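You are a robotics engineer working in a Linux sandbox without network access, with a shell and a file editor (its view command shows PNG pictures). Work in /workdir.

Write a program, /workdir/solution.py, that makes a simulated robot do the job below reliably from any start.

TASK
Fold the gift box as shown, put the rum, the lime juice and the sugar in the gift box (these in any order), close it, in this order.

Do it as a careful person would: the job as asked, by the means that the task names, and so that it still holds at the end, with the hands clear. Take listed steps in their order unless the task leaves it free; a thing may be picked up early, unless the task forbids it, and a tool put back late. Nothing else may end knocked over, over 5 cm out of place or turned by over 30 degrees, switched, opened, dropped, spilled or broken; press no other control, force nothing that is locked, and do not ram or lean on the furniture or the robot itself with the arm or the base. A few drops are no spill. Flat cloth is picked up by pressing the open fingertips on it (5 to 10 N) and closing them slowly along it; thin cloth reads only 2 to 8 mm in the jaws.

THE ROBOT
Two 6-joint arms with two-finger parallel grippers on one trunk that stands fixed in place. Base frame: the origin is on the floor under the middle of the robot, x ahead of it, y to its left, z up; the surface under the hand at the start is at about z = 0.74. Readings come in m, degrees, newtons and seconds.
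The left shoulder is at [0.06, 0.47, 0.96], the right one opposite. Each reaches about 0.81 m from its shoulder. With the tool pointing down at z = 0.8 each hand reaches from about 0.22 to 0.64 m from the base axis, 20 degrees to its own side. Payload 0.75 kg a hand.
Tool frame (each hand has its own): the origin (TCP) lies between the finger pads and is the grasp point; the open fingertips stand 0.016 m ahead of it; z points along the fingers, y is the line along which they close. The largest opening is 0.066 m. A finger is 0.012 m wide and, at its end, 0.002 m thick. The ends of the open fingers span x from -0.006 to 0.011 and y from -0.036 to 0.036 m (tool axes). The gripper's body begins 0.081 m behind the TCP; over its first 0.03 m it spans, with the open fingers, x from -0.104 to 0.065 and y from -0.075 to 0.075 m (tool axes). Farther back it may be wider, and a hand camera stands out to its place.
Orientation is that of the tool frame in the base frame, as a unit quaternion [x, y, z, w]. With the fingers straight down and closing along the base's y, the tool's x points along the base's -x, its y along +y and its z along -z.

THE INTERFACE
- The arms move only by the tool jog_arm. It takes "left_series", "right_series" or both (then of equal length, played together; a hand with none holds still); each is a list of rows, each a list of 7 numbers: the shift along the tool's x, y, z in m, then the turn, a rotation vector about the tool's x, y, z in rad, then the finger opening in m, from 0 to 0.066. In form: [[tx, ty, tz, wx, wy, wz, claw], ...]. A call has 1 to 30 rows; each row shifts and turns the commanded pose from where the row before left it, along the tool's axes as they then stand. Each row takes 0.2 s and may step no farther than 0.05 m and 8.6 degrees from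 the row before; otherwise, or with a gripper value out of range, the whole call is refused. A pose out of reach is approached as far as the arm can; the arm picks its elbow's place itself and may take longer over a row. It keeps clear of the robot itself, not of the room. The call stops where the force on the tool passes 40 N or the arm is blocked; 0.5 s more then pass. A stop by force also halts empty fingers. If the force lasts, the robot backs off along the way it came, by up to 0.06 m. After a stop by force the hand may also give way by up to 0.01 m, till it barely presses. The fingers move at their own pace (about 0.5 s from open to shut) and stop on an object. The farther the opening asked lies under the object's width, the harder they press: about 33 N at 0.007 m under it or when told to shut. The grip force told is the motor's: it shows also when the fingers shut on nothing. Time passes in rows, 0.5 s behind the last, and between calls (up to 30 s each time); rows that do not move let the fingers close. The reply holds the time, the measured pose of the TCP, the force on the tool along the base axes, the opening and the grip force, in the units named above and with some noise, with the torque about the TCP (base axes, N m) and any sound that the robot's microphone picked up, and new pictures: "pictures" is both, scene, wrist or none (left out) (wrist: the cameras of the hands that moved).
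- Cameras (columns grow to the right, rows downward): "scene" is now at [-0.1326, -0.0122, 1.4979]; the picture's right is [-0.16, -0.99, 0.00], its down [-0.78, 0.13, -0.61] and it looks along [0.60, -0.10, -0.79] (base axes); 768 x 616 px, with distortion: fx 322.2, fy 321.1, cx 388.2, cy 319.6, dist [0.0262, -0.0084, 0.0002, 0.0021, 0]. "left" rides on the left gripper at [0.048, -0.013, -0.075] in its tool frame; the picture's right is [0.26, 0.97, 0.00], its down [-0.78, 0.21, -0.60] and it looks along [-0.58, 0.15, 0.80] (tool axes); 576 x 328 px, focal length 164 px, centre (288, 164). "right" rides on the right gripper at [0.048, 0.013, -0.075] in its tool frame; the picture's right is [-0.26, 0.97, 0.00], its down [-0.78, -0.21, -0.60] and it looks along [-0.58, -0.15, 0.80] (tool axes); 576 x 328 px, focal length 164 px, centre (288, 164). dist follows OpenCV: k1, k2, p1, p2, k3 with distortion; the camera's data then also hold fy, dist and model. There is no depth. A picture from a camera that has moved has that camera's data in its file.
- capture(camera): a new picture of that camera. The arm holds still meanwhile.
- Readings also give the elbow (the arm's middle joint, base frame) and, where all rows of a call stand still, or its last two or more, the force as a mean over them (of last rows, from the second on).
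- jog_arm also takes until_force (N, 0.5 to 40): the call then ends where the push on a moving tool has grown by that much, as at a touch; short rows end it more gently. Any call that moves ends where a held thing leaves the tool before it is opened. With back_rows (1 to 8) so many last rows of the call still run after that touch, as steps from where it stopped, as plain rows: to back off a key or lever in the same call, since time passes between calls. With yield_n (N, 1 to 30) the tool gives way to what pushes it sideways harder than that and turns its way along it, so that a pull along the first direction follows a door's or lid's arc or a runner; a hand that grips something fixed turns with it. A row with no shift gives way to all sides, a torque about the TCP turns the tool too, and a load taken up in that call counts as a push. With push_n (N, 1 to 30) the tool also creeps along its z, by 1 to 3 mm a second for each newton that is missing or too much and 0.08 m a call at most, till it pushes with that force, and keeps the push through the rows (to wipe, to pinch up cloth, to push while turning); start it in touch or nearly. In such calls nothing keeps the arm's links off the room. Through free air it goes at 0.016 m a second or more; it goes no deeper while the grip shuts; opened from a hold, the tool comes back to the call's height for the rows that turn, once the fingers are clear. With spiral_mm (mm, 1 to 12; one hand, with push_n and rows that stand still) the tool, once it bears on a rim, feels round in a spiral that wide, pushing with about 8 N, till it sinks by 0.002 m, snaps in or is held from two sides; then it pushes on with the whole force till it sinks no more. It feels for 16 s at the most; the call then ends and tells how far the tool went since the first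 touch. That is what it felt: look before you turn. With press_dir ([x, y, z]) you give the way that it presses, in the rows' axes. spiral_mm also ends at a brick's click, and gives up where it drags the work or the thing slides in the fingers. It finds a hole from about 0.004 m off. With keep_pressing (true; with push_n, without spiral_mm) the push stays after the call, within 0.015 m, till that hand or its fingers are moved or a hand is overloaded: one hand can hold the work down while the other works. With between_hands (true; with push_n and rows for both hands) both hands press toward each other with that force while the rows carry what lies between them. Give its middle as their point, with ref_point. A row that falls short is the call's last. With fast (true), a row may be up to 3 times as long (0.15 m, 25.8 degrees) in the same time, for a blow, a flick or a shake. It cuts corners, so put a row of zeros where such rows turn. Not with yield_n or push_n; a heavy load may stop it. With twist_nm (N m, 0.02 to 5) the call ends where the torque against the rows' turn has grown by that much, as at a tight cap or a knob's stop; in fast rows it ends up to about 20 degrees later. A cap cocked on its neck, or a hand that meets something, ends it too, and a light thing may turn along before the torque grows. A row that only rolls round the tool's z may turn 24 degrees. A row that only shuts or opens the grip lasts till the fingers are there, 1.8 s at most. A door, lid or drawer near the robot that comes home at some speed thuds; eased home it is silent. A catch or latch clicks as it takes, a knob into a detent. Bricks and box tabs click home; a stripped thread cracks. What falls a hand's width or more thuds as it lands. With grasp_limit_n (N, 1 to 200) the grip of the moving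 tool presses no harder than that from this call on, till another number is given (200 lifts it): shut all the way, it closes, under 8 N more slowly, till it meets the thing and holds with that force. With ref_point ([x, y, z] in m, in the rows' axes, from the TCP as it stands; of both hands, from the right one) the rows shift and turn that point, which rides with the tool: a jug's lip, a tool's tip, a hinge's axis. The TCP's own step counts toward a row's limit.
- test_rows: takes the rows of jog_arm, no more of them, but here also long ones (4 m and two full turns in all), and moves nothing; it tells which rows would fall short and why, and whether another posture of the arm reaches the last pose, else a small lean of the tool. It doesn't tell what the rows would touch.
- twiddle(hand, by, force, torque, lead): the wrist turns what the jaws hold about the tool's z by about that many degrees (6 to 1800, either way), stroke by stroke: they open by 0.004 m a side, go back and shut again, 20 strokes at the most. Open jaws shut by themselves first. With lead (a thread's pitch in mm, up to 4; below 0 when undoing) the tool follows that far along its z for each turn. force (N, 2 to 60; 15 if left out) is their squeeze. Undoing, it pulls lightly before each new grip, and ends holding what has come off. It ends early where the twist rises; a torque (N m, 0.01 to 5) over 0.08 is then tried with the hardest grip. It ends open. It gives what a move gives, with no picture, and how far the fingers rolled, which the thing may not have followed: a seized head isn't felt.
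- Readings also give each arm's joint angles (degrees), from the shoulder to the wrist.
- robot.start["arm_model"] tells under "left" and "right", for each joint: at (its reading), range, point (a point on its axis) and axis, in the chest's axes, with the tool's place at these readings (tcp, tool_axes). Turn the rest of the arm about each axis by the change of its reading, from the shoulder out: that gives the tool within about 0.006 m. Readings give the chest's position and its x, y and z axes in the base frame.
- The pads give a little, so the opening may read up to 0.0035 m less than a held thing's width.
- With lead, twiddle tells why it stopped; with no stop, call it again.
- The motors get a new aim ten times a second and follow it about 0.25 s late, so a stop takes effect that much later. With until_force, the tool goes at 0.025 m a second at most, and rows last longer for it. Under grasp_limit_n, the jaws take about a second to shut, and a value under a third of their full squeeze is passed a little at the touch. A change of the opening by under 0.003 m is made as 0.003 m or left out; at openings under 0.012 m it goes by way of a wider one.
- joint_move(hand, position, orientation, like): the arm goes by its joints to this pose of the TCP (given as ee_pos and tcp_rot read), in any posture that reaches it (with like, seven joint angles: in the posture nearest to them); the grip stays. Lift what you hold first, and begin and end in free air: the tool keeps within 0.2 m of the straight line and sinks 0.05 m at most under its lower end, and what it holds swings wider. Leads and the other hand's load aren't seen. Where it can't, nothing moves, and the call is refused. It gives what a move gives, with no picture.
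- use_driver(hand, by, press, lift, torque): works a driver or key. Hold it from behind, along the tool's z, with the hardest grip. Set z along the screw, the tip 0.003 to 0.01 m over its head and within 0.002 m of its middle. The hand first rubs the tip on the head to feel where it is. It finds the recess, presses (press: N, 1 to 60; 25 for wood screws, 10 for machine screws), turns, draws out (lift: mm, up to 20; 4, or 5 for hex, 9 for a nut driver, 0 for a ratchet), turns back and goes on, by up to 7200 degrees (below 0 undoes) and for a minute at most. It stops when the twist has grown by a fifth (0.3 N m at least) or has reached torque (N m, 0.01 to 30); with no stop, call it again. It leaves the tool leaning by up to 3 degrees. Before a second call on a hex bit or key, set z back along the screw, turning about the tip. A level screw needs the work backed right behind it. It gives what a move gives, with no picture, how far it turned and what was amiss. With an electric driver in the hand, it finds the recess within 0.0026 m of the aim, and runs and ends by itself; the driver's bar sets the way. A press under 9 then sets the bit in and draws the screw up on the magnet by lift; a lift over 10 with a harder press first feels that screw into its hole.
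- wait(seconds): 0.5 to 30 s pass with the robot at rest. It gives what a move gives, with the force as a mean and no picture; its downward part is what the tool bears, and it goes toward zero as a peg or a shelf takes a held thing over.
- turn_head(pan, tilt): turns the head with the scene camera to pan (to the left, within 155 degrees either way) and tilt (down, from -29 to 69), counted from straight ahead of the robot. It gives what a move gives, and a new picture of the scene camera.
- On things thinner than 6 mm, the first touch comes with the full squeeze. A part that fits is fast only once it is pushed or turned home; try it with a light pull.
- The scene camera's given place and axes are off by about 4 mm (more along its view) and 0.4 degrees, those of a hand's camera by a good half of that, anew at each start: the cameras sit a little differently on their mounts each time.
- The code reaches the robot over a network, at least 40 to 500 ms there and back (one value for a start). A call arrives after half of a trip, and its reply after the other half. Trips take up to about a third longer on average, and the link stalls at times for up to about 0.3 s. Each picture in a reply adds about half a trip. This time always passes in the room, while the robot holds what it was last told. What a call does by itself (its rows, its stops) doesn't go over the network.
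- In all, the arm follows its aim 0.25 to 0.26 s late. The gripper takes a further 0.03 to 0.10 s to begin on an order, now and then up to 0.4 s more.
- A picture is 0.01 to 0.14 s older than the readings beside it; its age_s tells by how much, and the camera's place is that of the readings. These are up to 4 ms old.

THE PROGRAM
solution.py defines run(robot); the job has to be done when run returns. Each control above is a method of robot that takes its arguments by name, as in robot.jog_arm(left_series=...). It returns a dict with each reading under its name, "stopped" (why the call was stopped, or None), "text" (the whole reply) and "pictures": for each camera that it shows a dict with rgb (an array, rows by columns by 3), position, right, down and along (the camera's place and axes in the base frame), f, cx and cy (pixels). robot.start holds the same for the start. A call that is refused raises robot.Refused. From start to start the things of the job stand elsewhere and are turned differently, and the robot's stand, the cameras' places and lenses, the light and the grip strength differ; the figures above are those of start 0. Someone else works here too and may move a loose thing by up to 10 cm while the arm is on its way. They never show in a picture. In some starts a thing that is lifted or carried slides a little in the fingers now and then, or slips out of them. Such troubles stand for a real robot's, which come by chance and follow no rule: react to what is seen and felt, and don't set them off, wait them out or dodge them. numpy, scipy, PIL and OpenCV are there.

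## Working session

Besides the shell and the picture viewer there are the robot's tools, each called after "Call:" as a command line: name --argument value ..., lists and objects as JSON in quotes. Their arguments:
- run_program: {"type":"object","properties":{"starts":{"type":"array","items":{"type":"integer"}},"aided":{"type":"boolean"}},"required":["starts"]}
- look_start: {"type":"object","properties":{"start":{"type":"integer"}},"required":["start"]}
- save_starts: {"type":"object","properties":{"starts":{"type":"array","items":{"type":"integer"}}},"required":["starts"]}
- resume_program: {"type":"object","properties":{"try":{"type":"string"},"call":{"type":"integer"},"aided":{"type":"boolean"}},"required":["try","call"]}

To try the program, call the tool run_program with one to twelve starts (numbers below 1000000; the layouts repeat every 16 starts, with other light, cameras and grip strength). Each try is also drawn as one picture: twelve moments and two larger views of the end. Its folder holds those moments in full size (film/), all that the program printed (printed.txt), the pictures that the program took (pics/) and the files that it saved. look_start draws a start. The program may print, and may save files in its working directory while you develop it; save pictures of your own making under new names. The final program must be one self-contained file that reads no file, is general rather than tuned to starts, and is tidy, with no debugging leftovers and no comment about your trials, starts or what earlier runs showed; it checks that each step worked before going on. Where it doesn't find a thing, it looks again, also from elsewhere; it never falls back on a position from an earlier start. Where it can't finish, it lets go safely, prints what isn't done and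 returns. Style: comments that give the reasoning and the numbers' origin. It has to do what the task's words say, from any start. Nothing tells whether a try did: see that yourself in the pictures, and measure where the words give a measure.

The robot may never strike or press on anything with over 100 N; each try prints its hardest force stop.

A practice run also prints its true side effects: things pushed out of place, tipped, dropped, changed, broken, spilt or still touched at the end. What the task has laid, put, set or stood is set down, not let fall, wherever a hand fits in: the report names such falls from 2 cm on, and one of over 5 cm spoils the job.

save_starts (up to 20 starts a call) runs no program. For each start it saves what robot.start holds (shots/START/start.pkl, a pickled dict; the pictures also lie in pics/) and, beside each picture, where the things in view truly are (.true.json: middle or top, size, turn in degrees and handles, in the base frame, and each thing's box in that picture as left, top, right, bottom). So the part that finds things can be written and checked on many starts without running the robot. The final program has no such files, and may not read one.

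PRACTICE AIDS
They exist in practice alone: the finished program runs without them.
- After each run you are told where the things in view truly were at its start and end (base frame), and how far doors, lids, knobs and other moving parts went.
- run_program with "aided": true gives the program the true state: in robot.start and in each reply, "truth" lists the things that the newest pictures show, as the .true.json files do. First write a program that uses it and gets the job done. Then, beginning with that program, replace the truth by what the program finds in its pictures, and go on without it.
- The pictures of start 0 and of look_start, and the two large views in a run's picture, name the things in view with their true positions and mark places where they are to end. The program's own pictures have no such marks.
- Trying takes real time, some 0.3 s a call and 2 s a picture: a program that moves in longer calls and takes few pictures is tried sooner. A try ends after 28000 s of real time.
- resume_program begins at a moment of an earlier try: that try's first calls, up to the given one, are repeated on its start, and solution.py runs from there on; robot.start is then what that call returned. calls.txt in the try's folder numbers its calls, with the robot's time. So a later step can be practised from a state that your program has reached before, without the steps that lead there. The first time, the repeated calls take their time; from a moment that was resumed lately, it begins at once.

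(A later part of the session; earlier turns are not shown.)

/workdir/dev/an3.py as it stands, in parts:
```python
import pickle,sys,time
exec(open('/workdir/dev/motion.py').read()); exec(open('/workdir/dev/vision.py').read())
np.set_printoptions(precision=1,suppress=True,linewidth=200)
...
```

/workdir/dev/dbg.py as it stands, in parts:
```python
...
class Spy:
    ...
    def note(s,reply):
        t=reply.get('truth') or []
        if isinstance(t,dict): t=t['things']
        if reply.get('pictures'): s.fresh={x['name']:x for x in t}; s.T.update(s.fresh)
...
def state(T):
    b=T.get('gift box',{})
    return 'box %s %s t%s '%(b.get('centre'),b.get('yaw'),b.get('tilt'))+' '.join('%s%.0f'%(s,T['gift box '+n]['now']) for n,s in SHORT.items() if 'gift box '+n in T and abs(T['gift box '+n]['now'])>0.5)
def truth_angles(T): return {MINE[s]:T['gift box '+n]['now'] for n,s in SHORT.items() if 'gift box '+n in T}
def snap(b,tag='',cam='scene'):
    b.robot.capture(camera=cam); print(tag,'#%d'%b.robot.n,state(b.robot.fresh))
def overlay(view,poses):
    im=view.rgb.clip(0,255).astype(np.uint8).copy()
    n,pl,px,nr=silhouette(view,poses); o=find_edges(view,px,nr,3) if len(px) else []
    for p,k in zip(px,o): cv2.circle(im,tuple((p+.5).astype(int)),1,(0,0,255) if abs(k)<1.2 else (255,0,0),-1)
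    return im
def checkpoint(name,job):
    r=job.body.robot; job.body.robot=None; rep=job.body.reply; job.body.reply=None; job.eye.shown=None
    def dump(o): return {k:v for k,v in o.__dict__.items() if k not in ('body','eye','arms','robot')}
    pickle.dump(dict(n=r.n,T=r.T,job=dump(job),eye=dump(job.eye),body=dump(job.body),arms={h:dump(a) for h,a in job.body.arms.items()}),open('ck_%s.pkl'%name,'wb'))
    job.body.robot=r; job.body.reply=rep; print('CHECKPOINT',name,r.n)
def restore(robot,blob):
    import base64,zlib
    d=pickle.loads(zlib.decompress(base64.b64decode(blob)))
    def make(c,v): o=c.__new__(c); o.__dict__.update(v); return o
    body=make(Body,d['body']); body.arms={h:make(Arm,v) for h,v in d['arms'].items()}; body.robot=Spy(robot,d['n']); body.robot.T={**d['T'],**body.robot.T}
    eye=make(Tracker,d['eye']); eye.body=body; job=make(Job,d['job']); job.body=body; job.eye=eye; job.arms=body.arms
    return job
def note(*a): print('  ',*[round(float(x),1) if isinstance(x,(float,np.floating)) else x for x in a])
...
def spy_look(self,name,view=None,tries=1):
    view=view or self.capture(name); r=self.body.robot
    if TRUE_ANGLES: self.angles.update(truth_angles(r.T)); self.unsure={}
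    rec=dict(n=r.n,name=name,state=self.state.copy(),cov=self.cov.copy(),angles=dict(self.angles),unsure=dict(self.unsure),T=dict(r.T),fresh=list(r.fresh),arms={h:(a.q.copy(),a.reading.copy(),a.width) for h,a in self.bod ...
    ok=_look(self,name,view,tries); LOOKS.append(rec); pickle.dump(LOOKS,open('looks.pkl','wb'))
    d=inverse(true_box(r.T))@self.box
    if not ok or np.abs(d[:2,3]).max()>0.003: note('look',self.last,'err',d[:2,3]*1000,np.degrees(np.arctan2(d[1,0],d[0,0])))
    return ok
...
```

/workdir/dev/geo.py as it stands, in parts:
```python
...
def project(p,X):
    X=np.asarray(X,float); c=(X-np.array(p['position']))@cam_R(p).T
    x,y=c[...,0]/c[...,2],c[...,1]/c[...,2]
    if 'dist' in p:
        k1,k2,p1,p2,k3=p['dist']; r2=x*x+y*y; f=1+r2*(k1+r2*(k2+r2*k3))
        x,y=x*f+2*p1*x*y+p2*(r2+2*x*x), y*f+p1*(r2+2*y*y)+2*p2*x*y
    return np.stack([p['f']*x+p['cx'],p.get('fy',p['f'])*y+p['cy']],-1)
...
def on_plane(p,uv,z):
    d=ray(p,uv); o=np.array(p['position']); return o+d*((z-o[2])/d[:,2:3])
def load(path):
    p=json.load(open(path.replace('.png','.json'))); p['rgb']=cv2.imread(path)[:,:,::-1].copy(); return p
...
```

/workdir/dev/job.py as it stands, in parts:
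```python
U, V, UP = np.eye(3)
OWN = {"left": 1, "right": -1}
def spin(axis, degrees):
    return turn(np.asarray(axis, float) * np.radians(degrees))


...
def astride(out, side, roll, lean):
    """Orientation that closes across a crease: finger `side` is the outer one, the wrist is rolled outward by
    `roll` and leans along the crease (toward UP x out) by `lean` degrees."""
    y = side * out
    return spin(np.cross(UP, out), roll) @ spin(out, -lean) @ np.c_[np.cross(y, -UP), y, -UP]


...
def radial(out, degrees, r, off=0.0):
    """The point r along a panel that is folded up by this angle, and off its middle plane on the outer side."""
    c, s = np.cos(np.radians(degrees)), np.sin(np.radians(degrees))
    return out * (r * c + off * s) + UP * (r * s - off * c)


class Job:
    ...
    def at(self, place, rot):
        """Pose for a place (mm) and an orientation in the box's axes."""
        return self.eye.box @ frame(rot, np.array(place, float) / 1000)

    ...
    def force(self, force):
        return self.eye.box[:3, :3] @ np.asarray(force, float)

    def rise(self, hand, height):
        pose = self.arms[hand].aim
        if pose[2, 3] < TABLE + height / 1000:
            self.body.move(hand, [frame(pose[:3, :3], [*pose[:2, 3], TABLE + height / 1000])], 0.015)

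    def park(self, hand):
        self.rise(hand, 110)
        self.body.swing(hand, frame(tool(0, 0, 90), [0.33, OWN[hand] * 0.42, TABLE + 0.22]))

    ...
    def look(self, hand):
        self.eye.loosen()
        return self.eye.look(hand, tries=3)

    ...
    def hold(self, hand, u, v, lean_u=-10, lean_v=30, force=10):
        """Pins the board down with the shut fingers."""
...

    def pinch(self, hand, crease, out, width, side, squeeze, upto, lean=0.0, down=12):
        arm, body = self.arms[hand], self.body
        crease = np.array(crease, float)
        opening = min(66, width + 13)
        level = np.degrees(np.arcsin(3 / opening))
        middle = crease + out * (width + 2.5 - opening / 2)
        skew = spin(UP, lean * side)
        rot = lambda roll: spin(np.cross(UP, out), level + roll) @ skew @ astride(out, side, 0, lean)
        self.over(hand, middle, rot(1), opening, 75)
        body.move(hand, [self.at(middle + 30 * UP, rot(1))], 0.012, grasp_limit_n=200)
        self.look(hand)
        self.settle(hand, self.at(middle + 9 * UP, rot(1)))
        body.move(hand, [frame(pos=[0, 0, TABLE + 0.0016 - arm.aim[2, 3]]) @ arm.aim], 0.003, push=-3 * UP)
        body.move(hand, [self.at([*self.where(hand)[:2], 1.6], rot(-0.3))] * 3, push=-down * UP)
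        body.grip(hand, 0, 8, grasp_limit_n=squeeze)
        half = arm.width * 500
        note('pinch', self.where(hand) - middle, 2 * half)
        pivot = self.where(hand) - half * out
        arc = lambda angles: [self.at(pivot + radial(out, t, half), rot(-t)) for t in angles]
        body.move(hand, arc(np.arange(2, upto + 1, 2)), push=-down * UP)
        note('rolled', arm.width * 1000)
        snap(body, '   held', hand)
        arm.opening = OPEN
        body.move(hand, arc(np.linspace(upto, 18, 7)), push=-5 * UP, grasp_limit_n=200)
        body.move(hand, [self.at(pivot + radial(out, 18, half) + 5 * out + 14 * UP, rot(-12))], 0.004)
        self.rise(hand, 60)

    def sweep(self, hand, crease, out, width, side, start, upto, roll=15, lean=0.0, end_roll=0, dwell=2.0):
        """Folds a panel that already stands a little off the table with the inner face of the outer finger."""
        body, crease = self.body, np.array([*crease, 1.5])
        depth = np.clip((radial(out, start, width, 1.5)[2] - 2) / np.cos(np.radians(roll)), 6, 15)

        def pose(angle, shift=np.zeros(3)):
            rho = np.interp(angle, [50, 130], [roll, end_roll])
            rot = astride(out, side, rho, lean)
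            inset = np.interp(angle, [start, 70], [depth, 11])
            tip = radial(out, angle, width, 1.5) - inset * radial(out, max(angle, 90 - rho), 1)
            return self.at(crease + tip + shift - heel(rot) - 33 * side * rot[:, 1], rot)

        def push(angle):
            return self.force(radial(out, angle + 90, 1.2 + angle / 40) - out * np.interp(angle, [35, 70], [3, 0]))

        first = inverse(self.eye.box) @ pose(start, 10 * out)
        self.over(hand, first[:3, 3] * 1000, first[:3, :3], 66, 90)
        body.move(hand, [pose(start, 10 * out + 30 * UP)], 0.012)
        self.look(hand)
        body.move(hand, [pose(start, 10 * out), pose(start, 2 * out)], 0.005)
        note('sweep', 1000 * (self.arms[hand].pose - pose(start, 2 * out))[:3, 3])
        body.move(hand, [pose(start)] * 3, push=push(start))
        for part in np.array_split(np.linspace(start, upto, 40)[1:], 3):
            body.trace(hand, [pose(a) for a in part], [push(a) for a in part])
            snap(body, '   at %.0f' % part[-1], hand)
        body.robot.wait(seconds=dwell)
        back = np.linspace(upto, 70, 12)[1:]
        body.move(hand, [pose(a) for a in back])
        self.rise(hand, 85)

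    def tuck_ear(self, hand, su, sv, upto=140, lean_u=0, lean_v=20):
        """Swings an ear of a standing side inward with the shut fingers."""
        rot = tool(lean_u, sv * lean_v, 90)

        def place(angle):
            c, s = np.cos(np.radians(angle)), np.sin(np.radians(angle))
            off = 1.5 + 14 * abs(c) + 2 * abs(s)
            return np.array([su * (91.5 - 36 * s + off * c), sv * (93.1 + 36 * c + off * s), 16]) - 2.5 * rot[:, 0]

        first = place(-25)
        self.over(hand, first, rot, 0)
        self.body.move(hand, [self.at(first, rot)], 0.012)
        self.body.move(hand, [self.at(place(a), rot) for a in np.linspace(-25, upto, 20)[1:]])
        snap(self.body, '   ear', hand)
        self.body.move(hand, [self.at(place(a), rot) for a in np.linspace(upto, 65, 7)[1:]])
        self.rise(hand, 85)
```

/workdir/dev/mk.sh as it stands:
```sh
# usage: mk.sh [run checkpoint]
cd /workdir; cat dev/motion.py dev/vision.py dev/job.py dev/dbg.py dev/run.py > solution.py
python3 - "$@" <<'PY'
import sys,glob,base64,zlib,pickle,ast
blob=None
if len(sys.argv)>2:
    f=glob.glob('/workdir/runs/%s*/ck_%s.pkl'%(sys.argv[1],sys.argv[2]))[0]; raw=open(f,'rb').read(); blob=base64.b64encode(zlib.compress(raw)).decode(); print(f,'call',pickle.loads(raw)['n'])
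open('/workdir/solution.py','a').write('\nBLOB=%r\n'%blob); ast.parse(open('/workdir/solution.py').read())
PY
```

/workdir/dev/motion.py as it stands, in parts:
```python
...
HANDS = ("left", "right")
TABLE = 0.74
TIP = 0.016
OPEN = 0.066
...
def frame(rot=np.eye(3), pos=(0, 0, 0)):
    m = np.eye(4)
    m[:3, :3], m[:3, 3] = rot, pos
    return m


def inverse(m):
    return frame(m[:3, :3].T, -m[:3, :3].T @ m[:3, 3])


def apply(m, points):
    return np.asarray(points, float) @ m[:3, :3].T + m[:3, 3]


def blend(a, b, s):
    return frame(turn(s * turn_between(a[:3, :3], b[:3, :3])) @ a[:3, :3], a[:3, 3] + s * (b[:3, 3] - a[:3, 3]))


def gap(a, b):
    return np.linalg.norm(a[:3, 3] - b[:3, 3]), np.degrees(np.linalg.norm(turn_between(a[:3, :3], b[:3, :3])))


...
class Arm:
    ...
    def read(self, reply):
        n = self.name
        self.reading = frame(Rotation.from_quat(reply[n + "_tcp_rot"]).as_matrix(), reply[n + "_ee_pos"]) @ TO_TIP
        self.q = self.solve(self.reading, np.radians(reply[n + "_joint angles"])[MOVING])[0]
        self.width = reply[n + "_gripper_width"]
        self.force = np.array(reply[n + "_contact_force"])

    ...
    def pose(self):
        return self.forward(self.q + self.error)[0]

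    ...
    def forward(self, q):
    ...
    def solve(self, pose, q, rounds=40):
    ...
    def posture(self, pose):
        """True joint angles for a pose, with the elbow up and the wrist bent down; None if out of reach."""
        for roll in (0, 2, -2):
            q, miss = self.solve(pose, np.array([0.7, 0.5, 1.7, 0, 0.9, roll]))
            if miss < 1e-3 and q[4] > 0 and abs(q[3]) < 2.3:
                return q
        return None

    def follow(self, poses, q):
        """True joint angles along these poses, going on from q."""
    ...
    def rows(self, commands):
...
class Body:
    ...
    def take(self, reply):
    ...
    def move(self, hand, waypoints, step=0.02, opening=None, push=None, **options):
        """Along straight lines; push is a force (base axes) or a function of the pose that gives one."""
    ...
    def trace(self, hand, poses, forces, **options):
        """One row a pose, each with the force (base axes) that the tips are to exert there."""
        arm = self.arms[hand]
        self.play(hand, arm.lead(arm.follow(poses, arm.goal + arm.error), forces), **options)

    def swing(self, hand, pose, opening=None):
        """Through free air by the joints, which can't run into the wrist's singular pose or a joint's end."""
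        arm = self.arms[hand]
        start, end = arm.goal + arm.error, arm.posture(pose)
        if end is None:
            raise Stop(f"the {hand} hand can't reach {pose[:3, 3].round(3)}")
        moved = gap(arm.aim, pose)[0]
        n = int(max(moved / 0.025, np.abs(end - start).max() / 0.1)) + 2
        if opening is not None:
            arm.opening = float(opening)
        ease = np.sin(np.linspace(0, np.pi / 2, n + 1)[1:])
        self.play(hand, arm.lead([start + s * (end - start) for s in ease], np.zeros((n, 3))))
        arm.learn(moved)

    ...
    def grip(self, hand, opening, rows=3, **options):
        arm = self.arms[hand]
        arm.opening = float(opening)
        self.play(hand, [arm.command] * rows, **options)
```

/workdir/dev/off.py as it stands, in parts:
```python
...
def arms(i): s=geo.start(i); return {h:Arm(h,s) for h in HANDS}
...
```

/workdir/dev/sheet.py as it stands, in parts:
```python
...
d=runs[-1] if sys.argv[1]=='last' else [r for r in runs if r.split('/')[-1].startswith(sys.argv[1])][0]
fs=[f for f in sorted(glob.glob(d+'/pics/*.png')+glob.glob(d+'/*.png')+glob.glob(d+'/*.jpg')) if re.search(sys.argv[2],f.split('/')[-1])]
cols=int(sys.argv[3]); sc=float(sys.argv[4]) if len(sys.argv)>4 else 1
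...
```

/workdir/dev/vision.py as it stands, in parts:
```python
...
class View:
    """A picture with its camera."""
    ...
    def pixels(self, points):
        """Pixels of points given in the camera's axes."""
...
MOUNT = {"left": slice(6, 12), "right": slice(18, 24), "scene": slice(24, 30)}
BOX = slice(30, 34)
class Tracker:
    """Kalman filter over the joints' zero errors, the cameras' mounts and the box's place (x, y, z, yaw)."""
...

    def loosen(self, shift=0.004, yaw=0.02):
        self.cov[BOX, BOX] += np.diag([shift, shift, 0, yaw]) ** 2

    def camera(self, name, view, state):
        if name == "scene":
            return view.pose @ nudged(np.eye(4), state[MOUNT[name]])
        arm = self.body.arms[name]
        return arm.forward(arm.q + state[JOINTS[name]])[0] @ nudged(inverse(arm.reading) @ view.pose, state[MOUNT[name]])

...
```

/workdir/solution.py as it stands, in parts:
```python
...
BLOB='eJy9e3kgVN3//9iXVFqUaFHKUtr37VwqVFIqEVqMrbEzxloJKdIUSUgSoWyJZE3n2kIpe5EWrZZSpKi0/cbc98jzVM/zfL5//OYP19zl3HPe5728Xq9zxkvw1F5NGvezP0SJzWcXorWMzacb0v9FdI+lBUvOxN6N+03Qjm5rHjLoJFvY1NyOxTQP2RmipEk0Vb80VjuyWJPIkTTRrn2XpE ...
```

View /tmp/a.png

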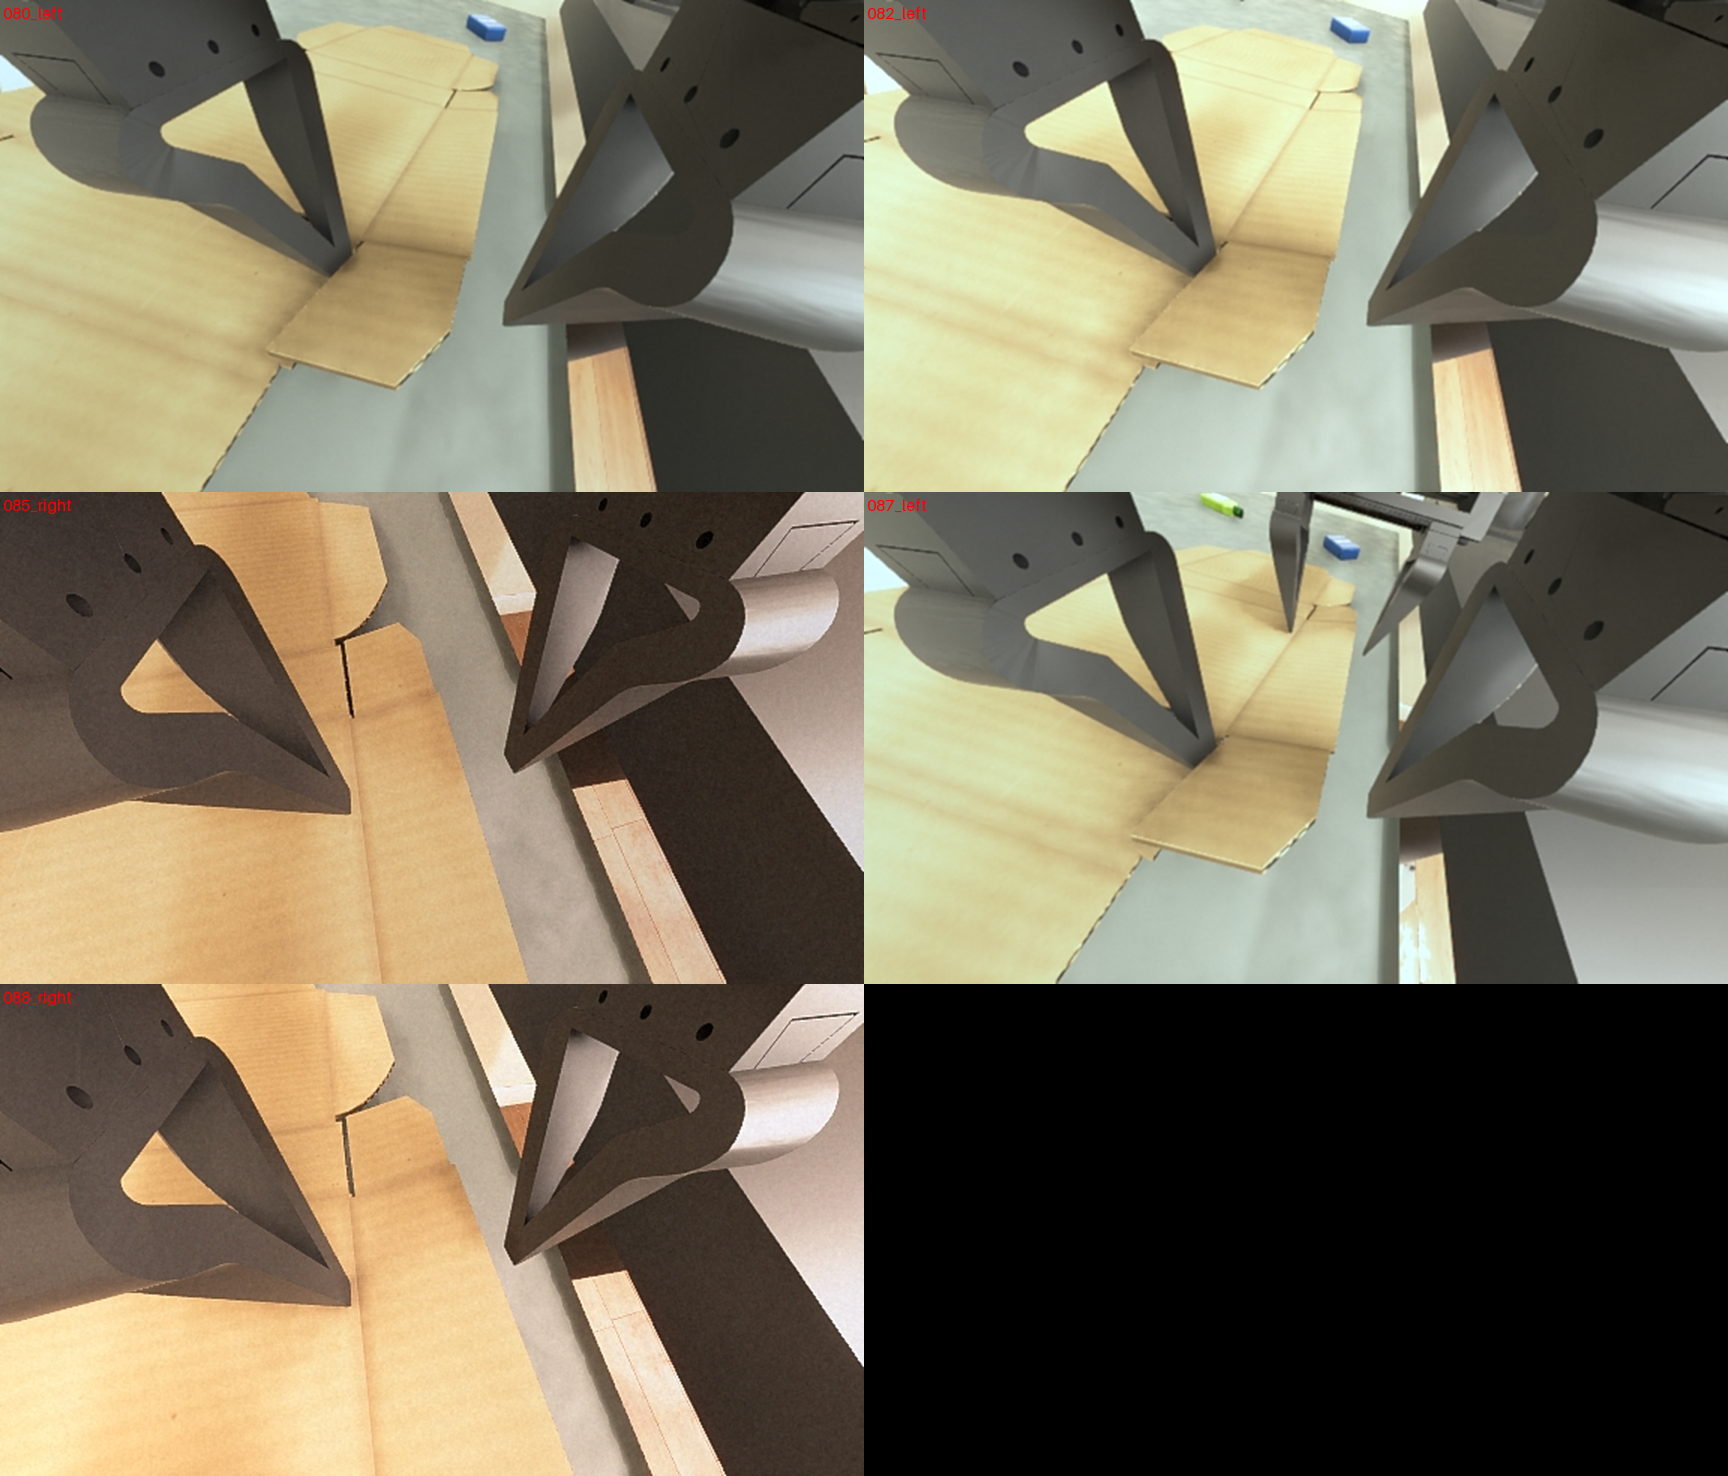

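```bash
cd /workdir; python3 - <<'E'
s=open('/workdir/dev/job.py').read()
a=s.index("        body.move(hand, arc(np.arange(2, upto + 1, 2))"); b=s.index("    def sweep(")
s=s[:a]+'''        for angles in np.array_split(np.arange(2, upto + 1, 2), 2):
            body.trace(hand, arc(angles), [-UP * (down + squeeze * np.sin(np.radians(t))) for t in angles])
            note('rolled', arm.width * 1000, arm.force)
        snap(body, '   held', hand)
        body.grip(hand, OPEN, 2, grasp_limit_n=200)
        body.move(hand, [self.at(pivot + radial(out, upto, half) + 15 * radial(out, upto + 70, 1), rot(-upto))], 0.004)
        self.rise(hand, 70)

'''+s[b:]
s=s.replace("lean=0.0, down=12):","lean=0.0, down=10):")
open('/workdir/dev/job.py','w').write(s)
E
cat > dev/run.py <<'E'
def run(robot):
    j=restore(robot,BLOB); b=j.body
    try:
        j.pinch('left',[-112,93.1,0],V,58.4,1,8,46,lean=2)
        snap(b); checkpoint('ear',j)
        j.pinch('left',[-91.5,108,0],-U,52,-1,6,44)
        snap(b); checkpoint('side',j)
        assert b.robot.T['gift box']['centre'][2]<0.744
        j.hold('right',10,-60)
        j.sweep('left',[-91.5,50],-U,53.2,1,truth_angles(b.robot.T)['near side'],168,roll=15,lean=-25)
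        snap(b); checkpoint('side2',j)
    except Stop as e: print(e); j.rise('left',60)
    snap(b)
E
sh dev/mk.sh 037 cal
```

```text
/workdir/runs/037_start9/ck_cal.pkl call 31
```

Call:
resume_program --try "037_start9" --call 31 --aided true

```text
start 9: the program ran to its end; ended at 168 s after 52 calls; force stops 0; side effects: kit box is still touched; picture: runs/042_start9/film.png
truly, at the start (base frame, m): gift box middle [0.406, 0.096, 0.741], turned 180.0 degrees; rum middle [0.667, 0.404, 0.751], turned 123.0 degrees; gift box inside top [0.405, 0.094, 0.743], turned 180.0 degrees; lime juice middle [0.609, -0.444, 0.75], turned 69.0 degrees; sugar middle [0.325, -0.393, 0.751], turned -136.0 degrees; gift box front wall middle [0.406, 0.219, 0.741], turned to -0.0 degrees (shut 90.0, open 0.0); gift box wall top middle [0.407, 0.249, 0.741], turned to -0.0 degrees (shut 90.0, open 0.0); gift box right front ear middle [0.288, 0.219, 0.741], turned to -0.0 degrees (shut 90.0, open 0.0); gift box inner wall middle [0.407, 0.278, 0.741], turned to -0.0 degrees (shut 90.0, open 0.0); gift box right side middle [0.287, 0.097, 0.741], turned to 0.0 degrees (shut 90.0, open 0.0); gift box left front ear middle [0.524, 0.217, 0.741], turned to -0.0 degrees (shut 90.0, open 0.0); gift box right lid wing middle [0.296, -0.148, 0.741], turned to 0.0 degrees (shut 90.0, open 0.0); gift box left side middle [0.524, 0.095, 0.741], turned to 0.0 degrees (shut 90.0, open 0.0); gift box lid middle [0.404, -0.145, 0.741], turned to 0.0 degrees (shut 90.0, open 0.0); gift box right back ear middle [0.287, -0.026, 0.741], turned to 0.0 degrees (shut 90.0, open 0.0); gift box back wall middle [0.405, -0.027, 0.741], turned to -0.0 degrees (shut 90.0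, open 0.0)
truly, at the end (base frame, m): gift box middle [0.413, 0.087, 0.741], turned 178.0 degrees; rum middle [0.667, 0.404, 0.751], turned 123.0 degrees; gift box inside top [0.413, 0.085, 0.743], turned 178.0 degrees; lime juice middle [0.609, -0.444, 0.75], turned 69.0 degrees; sugar middle [0.325, -0.393, 0.751], turned -136.0 degrees; gift box back wall middle [0.409, -0.036, 0.742], turned to 0.2 degrees (shut 90.0, open 0.0); gift box right side middle [0.32, 0.09, 0.768], turned to 88.2 degrees (shut 90.0, open 0.0); gift box right front ear middle [0.306, 0.207, 0.767], turned to -36.8 degrees (shut 90.0, open 0.0); gift box left side middle [0.531, 0.083, 0.742], turned to 0.1 degrees (shut 90.0, open 0.0); gift box right back ear middle [0.299, -0.026, 0.767], turned to -36.8 degrees (shut 90.0, open 0.0); gift box front wall middle [0.416, 0.21, 0.742], turned to 0.0 degrees (shut 90.0, open 0.0); gift box wall top middle [0.417, 0.24, 0.742], turned to 0.2 degrees (shut 90.0, open 0.0); gift box lid middle [0.405, -0.154, 0.742], turned to -0.2 degrees (shut 90.0, open 0.0); gift box inner wall middle [0.418, 0.269, 0.742], turned to 0.2 degrees (shut 90.0, open 0.0); gift box left lid wing middle [0.513, -0.161, 0.742], turned to 0.0 degrees (shut 90.0, open 0.0); gift box left front ear middle [0.534, 0.206, 0.742], turned to 0.3 degrees (shut 90.0, open 0.0)
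truly, parts that move: gift box front wall turns from 90 (shut) to 0 (open) degrees: -0 at the start, -5.9 to 0.2 on the way, 0 at the end; gift box wall top turns from 90 (shut) to 0 (open) degrees: -0 at the start, -0 to 4.4 on the way, 0.2 at the end; gift box right front ear turns from 90 (shut) to 0 (open) degrees: -0 at the start, -73.5 to 47.4 on the way, -36.8 at the end; gift box inner wall turns from 90 (shut) to 0 (open) degrees: -0 at the start, -0 to 0.3 on the way, 0.2 at the end; gift box right side turns from 90 (shut) to 0 (open) degrees: 0 at the start, -0.2 to 159.6 on the way, 88.2 at the end; gift box left front ear turns from 90 (shut) to 0 (open) degrees: -0 at the start, -0 to 0.3 on the way, 0.3 at the end; gift box right lid wing turns from 90 (shut) to 0 (open) degrees: 0 at the start, 0 to 0 on the way, 0 at the end; gift box left side turns from 90 (shut) to 0 (open) degrees: 0 at the start, 0 to 0.1 on the way, 0.1 at the end
   pinch [-1.8  0.1  1.3] 60.8
   rolled 59.9 [-5.9  9.7 24.7]
   rolled 58.5 [-7.5 11.6 30.1]
   held #42 box [0.405, 0.096, 0.742] 180.0 t0 nFE47
 #46 box [0.407, 0.093, 0.742] 180.0 t0 nFE20
CHECKPOINT ear 46
   pinch [0.5 1.3 1.1] 61.9
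   rolled 60.8 [-9.9  7.5 23. ]
   rolled 54.0 [-11.8  10.4  27.3]
   held #57 box [0.406, 0.093, 0.742] 180.0 t0 nFE37 nS43
 #61 box [0.411, 0.089, 0.742] 179.0 t0 nFE22 nS17
CHECKPOINT side 61
   hold [-1.8 -1.6 -2.6] [ 8.3  9.6 18.1]
   sweep [-2.6  3.5 -3.4]
   at 67 #74 box [0.411, 0.088, 0.741] 179.0 t0 nFE22 nS67
   at 118 #76 box [0.411, 0.088, 0.744] 179.0 t1 FW-6 WT4 nFE22 fBE1 nS108 BW1
   at 168 #78 box [0.413, 0.087, 0.741] 178.0 t0 nFE-39 fBE1 nBE-38 nS150
 #82 box [0.413, 0.087, 0.741] 178.0 t0 nFE-37 fBE1 nBE-37 nS88
CHECKPOINT side2 82
 #83 box [0.413, 0.087, 0.741] 178.0 t0 nFE-37 fBE1 nBE-37 nS88
```

```bash
cd /workdir; cat > /tmp/card.py <<'E'
import sys; sys.path.insert(0,'/workdir/dev')
from geo import *
from scipy.optimize import least_squares
p=load('/workdir/runs/040_start9/pics/043_scene.png')
f=lambda x,y:(180+x*420/576,200+y*240/328)
BL,BR,TL,TR=f(100,189),f(315,159),f(68,25),f(304,4)
b=on_plane(p,[BL,BR],0.745); print(b, np.linalg.norm(b[0]-b[1]))
e=(b[0]-b[1]); e/=np.linalg.norm(e); n=np.cross(e,[0,0,1])
r=least_squares(lambda x:(project(p,b+x[0]*(np.sin(x[1])*n+np.cos(x[1])*np.array([0,0,1])))-np.array([TL,TR])).ravel(),[.3,.3]); print(r.x[0],np.degrees(r.x[1]),r.fun,n)
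E
python3 /tmp/card.py
```

```text
[[ 0.57456498  0.2913923   0.745     ]
 [ 0.62147087 -0.12784305  0.745     ]] 0.42185121221427363
0.3039011487606441 30.34949941346396 [-1.22514777  0.92243146 -1.64872884 -0.56237557] [ 0.9937991   0.11119061 -0.        ]
```

```bash
cd /workdir; python3 - <<'E'
s=open('/workdir/dev/motion.py').read()
s=s.replace('''    def swing(self, hand, pose, opening=None):''','''    def together(self, paths, force):
        """Both hands at once along their poses (30 at most), each pushing with this force."""
        series = {}
        for hand, poses in paths.items():
            arm = self.arms[hand]
            commands = arm.lead(arm.follow(poses, arm.goal + arm.error), [force] * len(poses))
            series[hand + "_series"], arm.command = arm.rows(commands), commands[-1]
        self.take(self.robot.jog_arm(**series))

    def swing(self, hand, pose, opening=None):''')
open('/workdir/dev/motion.py','w').write(s)
s=open('/workdir/dev/job.py').read()
s=s.replace('''    def pinch(self''','''    def slide(self, goal, spots, force=5):
        """Drags the blank to the goal pose with a fingertip of each hand."""
        for hand, spot in spots.items():
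            self.hold(hand, *spot, lean_u=0, lean_v=15, force=force)
        start, tips = self.eye.box, {h: self.arms[h].aim for h in spots}
        n = int(np.clip(max(gap(start, goal)[0] / 0.006, gap(start, goal)[1] / 1.5), 4, 30))
        shifts = [blend(start, goal, s) @ inverse(start) for s in np.linspace(0, 1, n + 1)[1:]]
        self.body.together({h: [m @ tip for m in shifts] for h, tip in tips.items()}, -force * UP)
        note('slid', *[1000 * (self.arms[h].pose - self.arms[h].aim)[:3, 3] for h in spots])
        self.eye.place(goal)
        self.eye.loosen(0.01, 0.04)
        for hand in spots:
            self.rise(hand, 90)

    def pinch(self''')
open('/workdir/dev/job.py','w').write(s)
s=open('/workdir/dev/vision.py').read()
s=s.replace('''    def loosen(self''','''    def place(self, pose):
        self.state[BOX] = [*pose[:2, 3], self.state[BOX][2], np.arctan2(pose[1, 0], pose[0, 0])]

    def loosen(self''')
open('/workdir/dev/vision.py','w').write(s)
E
cat > dev/dry.py <<'E'
"""kinematic dry run: prints reach margins and clearances of each call"""
import sys,pickle,numpy as np,io,contextlib
src=''.join(open('/workdir/dev/%s.py'%n).read() for n in ('motion','vision','job'))
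exec(src)
np.set_printoptions(precision=1,suppress=True,linewidth=200)
def boxpts(x,y,z,n=4): return np.array(np.meshgrid(np.linspace(*x,n),np.linspace(*y,n),np.linspace(*z,n))).reshape(3,-1).T
HANDPTS=np.vstack([boxpts((-22,22),(-75,75),(-120,-81),6),boxpts((35,60),(-25,25),(-100,-72)),boxpts((-108,-50),(-30,30),(-135,-81)),boxpts((-28,28),(-28,28),(-230,-120),5)])/1000-[0,0,TIP]
def note(*a): pass
def snap(*a): pass
class Dry:
    def __init__(s): s.start=pickle.load(open('/workdir/shots/9/start.pkl','rb')); s.stat={}
    def wait(s,**k): pass
def dry(x=.395,y=.11,yaw=0):
    j=Job(Dry()); j.eye.place(frame(spin(UP,yaw),[x,y,0])); b=j.body; st=b.robot.stat
    def low(k,v): st[k]=min(st.get(k,9e9),v)
    def visit(hand,q):
        arm=b.arms[hand]; arm.q=q; pose=arm.forward(q)[0]; P=apply(pose,HANDPTS)
        o=b.arms['right' if hand=='left' else 'left']; O=apply(o.pose,HANDPTS)
        from scipy.spatial import cKDTree
        low('hands',1000*cKDTree(O).query(P)[0].min()); low('table',1000*(P[:,2].min()-TABLE))
        low('plate',1000*np.maximum(P[:,0]-.175,P[:,2]-.838).min()); low('-card',-1000*(P[:,0]-.58*(P[:,2]-TABLE)).max())
        low('elbow',178-np.degrees(q[2])); low('straight',np.degrees(q[2])); low('J5',abs(np.degrees(q[4]))); low('limit',np.degrees(np.minimum(q-arm.limits[:,0],arm.limits[:,1]-q).min()))
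    for h,arm in b.arms.items():
        def lead(path,forces,arm=arm,h=h):
            for q in path: visit(h,q)
            arm.goal=path[-1]; return [arm.forward(q)[0] for q in path]
        arm.lead=lead; arm.learn=lambda m:None
    def play(hand,commands,**k): b.arms[hand].command=commands[-1]; b.arms[hand].width=max(b.arms[hand].opening,0.061 if 'grasp_limit_n' in k else 0)
    b.play=play; j.eye.look=lambda *a,**k:True
    b.together=lambda paths,f:[b.trace(h,p,[f]*len(p)) for h,p in paths.items()]
    for h in HANDS: j.park(h)
    def do(name,*a,**k):
        st.clear()
        try: getattr(j,name)(*a,**k); r=''
        except Stop as e: r=str(e)
        print('%-10s %-5s'%(name,a[0] if a and isinstance(a[0],str) else ''),' '.join('%s %.0f'%kv for kv in st.items() if kv[0]!='elbow'),r)
    j.do=do
    return j
E
cat > /tmp/t.py <<'E'
exec(open('/workdir/dev/dry.py').read())
for y in (0.07,0.11):
    print(y); j=dry(.395,y); do=j.do
    do('pinch','left',[-112,93.1,0],V,58.4,1,8,46,lean=2)
    do('pinch','left',[-91.5,108,0],-U,52,-1,6,44)
    do('pinch','left',[112,93.1,0],V,58.4,-1,8,46,lean=2)
    do('pinch','left',[91.5,108,0],U,52,1,6,44)
    do('pinch','left',[91.5,108,0],U,52,-1,6,44)
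    do('hold','right',10,-60)
    do('sweep','left',[-91.5,50],-U,53.2,1,17,160,roll=15,lean=-25)
    do('sweep','left',[91.5,50],U,53.2,-1,17,160,roll=15,lean=25)
    do('tuck_ear','left',1,1); do('tuck_ear','left',-1,1)
    do('park','right'); do('hold','left',0,60)
    do('tuck_ear','right',1,-1,lean_u=-15); do('tuck_ear','right',-1,-1)
E
python3 /tmp/t.py
```

```text
0.07
pinch      left  hands 342 table 41 plate 43 -card -343 straight 82 J5 29 limit 22 
pinch      left  hands 341 table 46 plate 24 -card -393 straight 82 J5 33 limit 25 
pinch      left  hands 430 table 77 plate 129 -card -513 straight 52 J5 54 limit 11 the left hand can't reach [0.5 0.2 0.8]
pinch      left  hands 433 table 46 plate 135 -card -535 straight 50 J5 27 limit 12 
pinch      left  hands 434 table 80 plate 143 -card -535 straight 60 J5 31 limit 16 the left hand can't reach [0.5 0.2 0.8]
hold       right hands 96 table 48 plate 162 -card -457 straight 81 J5 25 limit 23 
sweep      left  hands 70 table 48 plate 1 -card -462 straight 86 J5 2 limit 30 
sweep      left  hands 64 table 48 plate 54 -card -565 straight 50 J5 20 limit 9 
tuck_ear   left  hands 82 table 81 plate 217 -card -570 straight 71 J5 41 limit 25 
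tuck_ear   left  hands 81 table 81 plate 42 -card -472 straight 93 J5 20 limit 40 
park       right hands 123 table 61 plate 162 -card -449 straight 80 J5 26 limit 24 
hold       left  hands 472 table 48 plate 116 -card -447 straight 110 J5 20 limit 36 
tuck_ear   right hands 79 table 73 plate 188 -card -529 straight 66 J5 30 limit 18 
tuck_ear   right hands 81 table 81 plate 42 -card -432 straight 81 J5 27 limit 28 
0.11
pinch      left  hands 381 table 41 plate 43 -card -343 straight 93 J5 26 limit 27 
pinch      left  hands 380 table 46 plate 24 -card -393 straight 93 J5 29 limit 28 
pinch      left  hands 468 table 77 plate 129 -card -513 straight 64 J5 50 limit 17 the left hand can't reach [0.5 0.2 0.8]
pinch      left  hands 471 table 46 plate 135 -card -535 straight 62 J5 23 limit 18 
pinch      left  hands 472 table 80 plate 143 -card -535 straight 69 J5 27 limit 20 the left hand can't reach [0.5 0.2 0.8]
hold       right hands 96 table 48 plate 162 -card -457 straight 70 J5 29 limit 17 
sweep      left  hands 70 table 48 plate 1 -card -462 straight 93 J5 4 limit 27 
sweep      left  hands 67 table 48 plate 54 -card -565 straight 59 J5 19 limit 14 
tuck_ear   left  hands 82 table 81 plate 217 -card -570 straight 78 J5 40 limit 27 
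tuck_ear   left  hands 81 table 81 plate 42 -card -472 straight 98 J5 20 limit 41 
park       right hands 123 table 61 plate 162 -card -449 straight 69 J5 30 limit 19 
hold       left  hands 511 table 48 plate 116 -card -447 straight 116 J5 21 limit 38 
tuck_ear   right hands 79 table 73 plate 188 -card -529 straight 53 J5 35 limit 12 
tuck_ear   right hands 81 table 81 plate 42 -card -432 straight 70 J5 30 limit 23 
```

```bash
cd /workdir; cat > /tmp/t.py <<'E'
exec(open('/workdir/dev/dry.py').read())
j=dry(); arm=j.arms['left']; print(np.degrees(arm.limits).T)
for side in (1,-1):
  for x,y,yaw in ((.395,.11,0),(.37,.11,0),(.35,.11,0),(.35,.07,0),(.35,.07,-15),(.35,.07,15),(.33,.05,0)):
    j.eye.place(frame(spin(UP,yaw),[x,y,0])); q=None
    for t in range(0,70,2):
        P=j.at(np.array([112,88,2])+radial(V,t,31),astride(V,side,-t,0))
        if q is None: q=arm.posture(P)
        q2,m=arm.solve(P,q)
        if m>1e-3: break
        q=q2
    print(side,x,y,yaw,t,np.degrees(q))
E
python3 /tmp/t.py
```

```text
[[-175. -104.    2. -175. -105. -175.]
 [ 175.   70.  178.  175.  126.  175.]]
1 0.395 0.11 0 42 [ 40.9  69.9  35.7 -29.7 101.6  41.9]
1 0.37 0.11 0 48 [ 43.9  69.1  39.8 -32.3 104.3  45.2]
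1 0.35 0.11 0 52 [ 46.1  68.3  43.4 -33.5 105.9  47.9]
1 0.35 0.07 0 42 [ 46.7  67.9  39.7 -26.8 102.4  47.9]
1 0.35 0.07 -15 38 [ 48.2  69.6  34.6 -29.6  96.5  35.3]
1 0.35 0.07 15 48 [ 45.3  68.4  41.2 -22.3 110.8  60.1]
1 0.33 0.05 0 42 [ 49.5  68.5  38.5 -25.5 104.1  50.1]
-1 0.395 0.11 0 42 [  40.9   69.8   35.8  -29.8  101.5 -138.1]
-1 0.37 0.11 0 48 [  43.9   69.1   39.8  -32.4  104.2 -134.8]
-1 0.35 0.11 0 52 [  46.1   68.3   43.5  -33.6  105.9 -132.1]
-1 0.35 0.07 0 42 [  46.7   67.9   39.7  -26.9  102.3 -132.1]
-1 0.35 0.07 -15 38 [  48.3   69.6   34.7  -29.7   96.4 -144.7]
-1 0.35 0.07 15 48 [  45.4   68.4   41.2  -22.4  110.8 -120. ]
-1 0.33 0.05 0 42 [  49.5   68.5   38.5  -25.5  104.1 -129.9]
```

```bash
cd /workdir; sed -i 's/first = place(-25)/first = place(start)/; s/np.linspace(-25, upto, 20)/np.linspace(start, upto, 24)/; s/def tuck_ear(self, hand, su, sv, upto=140/def tuck_ear(self, hand, su, sv, start=-65, upto=140/' dev/job.py
cat > dev/run.py <<'E'
def run(robot):
    j=restore(robot,BLOB); b=j.body
    try:
        j.slide(frame(pos=[.365,.10,TABLE]),{'left':(0,130),'right':(0,-230)})
        snap(b); j.park('right'); j.look('scene'); checkpoint('slid',j)
        j.pinch('left',[112,93.1,0],V,58.4,-1,8,40,lean=2)
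        snap(b)
        j.pinch('left',[91.5,110,0],U,52,1,6,44)
        snap(b); checkpoint('side',j)
        assert b.robot.T['gift box']['centre'][2]<0.744
        j.hold('right',-10,-60)
        j.sweep('left',[91.5,50],U,53.2,-1,truth_angles(b.robot.T)['far side'],158,roll=10,lean=20)
        snap(b); checkpoint('side2',j)
        for su in (1,-1):
            j.tuck_ear('left',su,1); snap(b)
        checkpoint('ears',j)
    except Stop as e: print(e); j.rise('left',60)
    snap(b)
E
sh dev/mk.sh 042 side2
```

```text
/workdir/runs/042_start9/ck_side2.pkl call 82
```

Call:
resume_program --try "042_start9" --call 82 --aided true

```text
start 9: the program ran to its end; ended at 339 s after 85 calls; force stops 1, the hardest at 40 N; side effects: none; picture: runs/043_start9/film.png
truly, at the start (base frame, m): gift box middle [0.406, 0.096, 0.741], turned 180.0 degrees; rum middle [0.667, 0.404, 0.751], turned 123.0 degrees; gift box inside top [0.405, 0.094, 0.743], turned 180.0 degrees; lime juice middle [0.609, -0.444, 0.75], turned 69.0 degrees; sugar middle [0.325, -0.393, 0.751], turned -136.0 degrees; gift box front wall middle [0.406, 0.219, 0.741], turned to -0.0 degrees (shut 90.0, open 0.0); gift box wall top middle [0.407, 0.249, 0.741], turned to -0.0 degrees (shut 90.0, open 0.0); gift box right front ear middle [0.288, 0.219, 0.741], turned to -0.0 degrees (shut 90.0, open 0.0); gift box inner wall middle [0.407, 0.278, 0.741], turned to -0.0 degrees (shut 90.0, open 0.0); gift box right side middle [0.287, 0.097, 0.741], turned to 0.0 degrees (shut 90.0, open 0.0); gift box left front ear middle [0.524, 0.217, 0.741], turned to -0.0 degrees (shut 90.0, open 0.0); gift box right lid wing middle [0.296, -0.148, 0.741], turned to 0.0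 degrees (shut 90.0, open 0.0); gift box left side middle [0.524, 0.095, 0.741], turned to 0.0 degrees (shut 90.0, open 0.0); gift box lid middle [0.404, -0.145, 0.741], turned to 0.0 degrees (shut 90.0, open 0.0); gift box right back ear middle [0.287, -0.026, 0.741], turned to 0.0 degrees (shut 90.0, open 0.0); gift box back wall middle [0.405, -0.027, 0.741], turned to -0.0 degrees (shut 90.0, open 0.0)
truly, at the end (base frame, m): gift box middle [0.402, 0.07, 0.742], turned 162.0 degrees; rum middle [0.667, 0.404, 0.751], turned 123.0 degrees; gift box inside top [0.401, 0.068, 0.743], turned 162.0 degrees; lime juice middle [0.609, -0.444, 0.75], turned 69.0 degrees; sugar middle [0.325, -0.393, 0.751], turned -136.0 degrees; gift box back wall middle [0.363, -0.047, 0.742], turned to 0.0 degrees (shut 90.0, open 0.0); gift box right front ear middle [0.355, 0.215, 0.768], turned to 4.5 degrees (shut 90.0, open 0.0); gift box right side middle [0.314, 0.099, 0.768], turned to 88.4 degrees (shut 90.0, open 0.0); gift box right back ear middle [0.261, -0.006, 0.768], turned to -36.6 degrees (shut 90.0, open 0.0); gift box front wall middle [0.441, 0.187, 0.742], turned to -0.2 degrees (shut 90.0, open 0.0); gift box left back ear middle [0.475, -0.084, 0.742], turned to 1.3 degrees (shut 90.0, open 0.0); gift box wall top middle [0.45, 0.215, 0.742], turned to 1.2 degrees (shut 90.0, open 0.0); gift box left side middle [0.514, 0.033, 0.742], turned to 0.5 degrees (shut 90.0, open 0.0); gift box inner wall middle [0.46, 0.243, 0.743], turned to 1.2 degrees (shut 90.0, open 0.0); gift box lid middle [0.326, -0.159, 0.741], turned to 0.0 degrees (shut 90.0, open 0.0); gift box left lid wing middle [0.427, -0.196, 0.742], turned to 0.2 degrees (shut 90.0, open 0.0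)
truly, parts that move: gift box front wall turns from 90 (shut) to 0 (open) degrees: -0 at the start, -6.6 to 1.5 on the way, -0.2 at the end; gift box wall top turns from 90 (shut) to 0 (open) degrees: -0 at the start, -0 to 4.4 on the way, 1.2 at the end; gift box right front ear turns from 90 (shut) to 0 (open) degrees: -0 at the start, -73.5 to 47.4 on the way, 4.5 at the end; gift box inner wall turns from 90 (shut) to 0 (open) degrees: -0 at the start, -0 to 1.2 on the way, 1.2 at the end; gift box right side turns from 90 (shut) to 0 (open) degrees: 0 at the start, -0.2 to 159.6 on the way, 88.4 at the end; gift box left front ear turns from 90 (shut) to 0 (open) degrees: -0 at the start, -0.3 to 0.3 on the way, 0.1 at the end; gift box right lid wing turns from 90 (shut) to 0 (open) degrees: 0 at the start, 0 to 0.1 on the way, 0.1 at the end; gift box left side turns from 90 (shut) to 0 (open) degrees: 0 at the start, -0.1 to 0.5 on the way, 0.5 at the end
   hold [-1.5  2.4 -1.4] [ 5.3 -3.4 18.2]
   hold [-3.6 -1.6 -2.4] [ 2.2  1.4 13. ]
   slid [1.2 1.2 0.3] [ 1.5 -3.2 -0. ]
 #95 box [0.376, 0.095, 0.742] 178.0 t0 nFE-37 nBE-37
CHECKPOINT slid 98
   look ('left', 135, 208, 0.7, True) err [1.8 3.3] 0.9
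   pinch [ 1.7 10.8  1.5] 30.2
   rolled 0.0 [-7.2  1.9 16. ]
   rolled 0.0 [-11.5   6.3  19.3]
   held #111 box [0.375, 0.097, 0.742] 179.0 t0 nFE-37 fBE1 nS88
row 1 (row 1: the arm can't take that pose from this posture; short by 0.0 m and 3.0 degrees)
 #115 box [0.377, 0.078, 0.741] 177.0 t0 nFE-37 fBE1 nS88
   look ('left', 174, 184, 3.4, True) err [2.2 7.6] 0.4
   pinch [-3.1 -0.4 -0.2] 59.4
   rolled 33.3 [-2.7 -2.4 22.2]
   rolled 0.0 [-0.7 -0.8  9.4]
   held #128 box [0.407, 0.086, 0.742] 177.0 t0 WT1 nFE-37 fBE1 nS87
 #132 box [0.367, 0.085, 0.741] 175.0 t0 nFE-37 fBE1 nS87
CHECKPOINT side 132
   hold [-2.5 -0.  -2. ] [ 5.9  8.9 16.7]
   sweep [ 7.5 -2.   3.7]
   at 53 #145 box [0.365, 0.086, 0.741] 176.0 t0 fBE1 nBE-37 nS87
   at 105 #147 box [0.365, 0.086, 0.741] 176.0 t0 nFE-37 fBE1 nBE-37 nS87
   at 158 #149 box [0.365, 0.086, 0.741] 176.0 t0 nFE-37 fBE1 nBE-37 nS87
 #153 box [0.365, 0.086, 0.741] 176.0 t0 fBE1 nBE-37 nS87
CHECKPOINT side2 153
   ear #158 box [0.364, 0.086, 0.741] 176.0 t0 nFE-37 fBE1 nBE-37 nS87
 #161 box [0.364, 0.086, 0.741] 176.0 t0 nFE-37 fBE1 nBE-37 nS87
stopped in row 23 (left hand): the force on the tool passed its limit at 40 N (the readings are from after the stop); the commanded pose is now the measured one
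 #167 box [0.402, 0.07, 0.742] 162.0 t0 WT1 IW1 nFE4 fBE1 nBE-37 nS88
```

```bash
cd /workdir; ls runs/043*/pics | grep png | tr '\n' ' '; cat > dev/replay.py <<'E'
"""offline re-run of logged looks"""
import sys,glob,pickle,json,numpy as np
sys.path.insert(0,'/workdir/dev')
exec(''.join(open('/workdir/dev/%s.py'%n).read() for n in ('motion','vision','job','dbg')))
Tracker.look=_look
import geo
class Fake: pass
def looks(run):
    d=glob.glob('/workdir/runs/%s*'%run)[0]; L=pickle.load(open(d+'/looks.pkl','rb'))
    pics=sorted(glob.glob(d+'/pics/*.png')); out=[]
    for r in L:
        best=None
        for f in pics:
            if r['name'] not in f.split('/')[-1]: continue
            p=json.load(open(f.replace('.png','.json')))
            if 'pos' in r: e=np.linalg.norm(np.array(p['position'])-r['pos'])+abs(cv2.imread(f).mean()-r['mean'])
            elif r['name']=='scene': e=0
            else: e=abs(np.linalg.norm(apply(inverse(r['arms'][r['name']][1]),p['position'])-[.048,-.013*OWN[r['name']],-.091]))
            if best is None or e<best[0]: best=(e,f)
        r['file']=best[1]; out.append(r)
    return out
def tracker(r):
    rb=Fake(); rb.start=geo.start(9); b=Body(rb)
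    for h,(q,reading,w) in r['arms'].items(): b.arms[h].q=q; b.arms[h].reading=reading; b.arms[h].width=w
    t=Tracker(b); t.state=r['state'].copy(); t.cov=r['cov'].copy(); t.angles=dict(r['angles']); t.unsure=dict(r['unsure'])
    return t,View(geo.load(r['file']))
E
sed -i "s/rec=dict(n=r.n,/rec=dict(pos=view.pose[:3,3],mean=view.rgb.mean(),n=r.n,/" dev/dbg.py
cat > /tmp/t.py <<'E'
exec(open('/workdir/dev/replay.py').read())
ims=[]
for r in looks('043')[1:3]:
    t,v=tracker(r); t.look(r['name'],v,3); print(r['file'],t.last,t.state[MOUNT['left']]*1000,np.sqrt(np.diag(t.cov))[MOUNT['left']]*1000, np.degrees(t.state[:6]))
    im=overlay(*t.shown); arm=t.body.arms['left']; cam=t.camera('left',v,t.state)
    for s in (1,-1):
        for x in (-.006,.011):
            p=v.pixels(apply(inverse(cam)@arm.pose,[x,s*arm.width/2,0])); cv2.circle(im,tuple((p+.5).astype(int)),1,(0,255,0),-1)
    ims.append(cv2.resize(im[::-1,::-1],None,fx=1.6,fy=1.6))
cv2.imwrite('/tmp/a.png',np.hstack(ims)[...,::-1])
E
python3 /tmp/t.py
```

```text
107_scene.png 122_scene.png 125_scene.png 130_left.png 140_left.png 144_scene.png 148_left.png 159_left.png 163_scene.png 173_left.png 177_left.png 179_left.png 182_left.png 186_scene.png 191_left.png 195_scene.png 201_scene.png /workdir/runs/043_start9/pics/130_left.png ('left', 135, 208, 0.7, True) [-1.1 -2.  -2.3 -0.  -2.6  0.2] [0.6 0.8 1.1 1.5 1.6 4.3] [-0.9  0.5 -0.6 -0.2  1.6  1.2]
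/workdir/runs/043_start9/pics/148_left.png ('left', 174, 184, 3.4, True) [-0.9 -1.8 -2.3  0.1 -2.8  0.2] [0.6 0.8 1.1 1.5 1.6 4.3] [-0.9  0.5 -0.6 -0.1  1.6  1.2]
```

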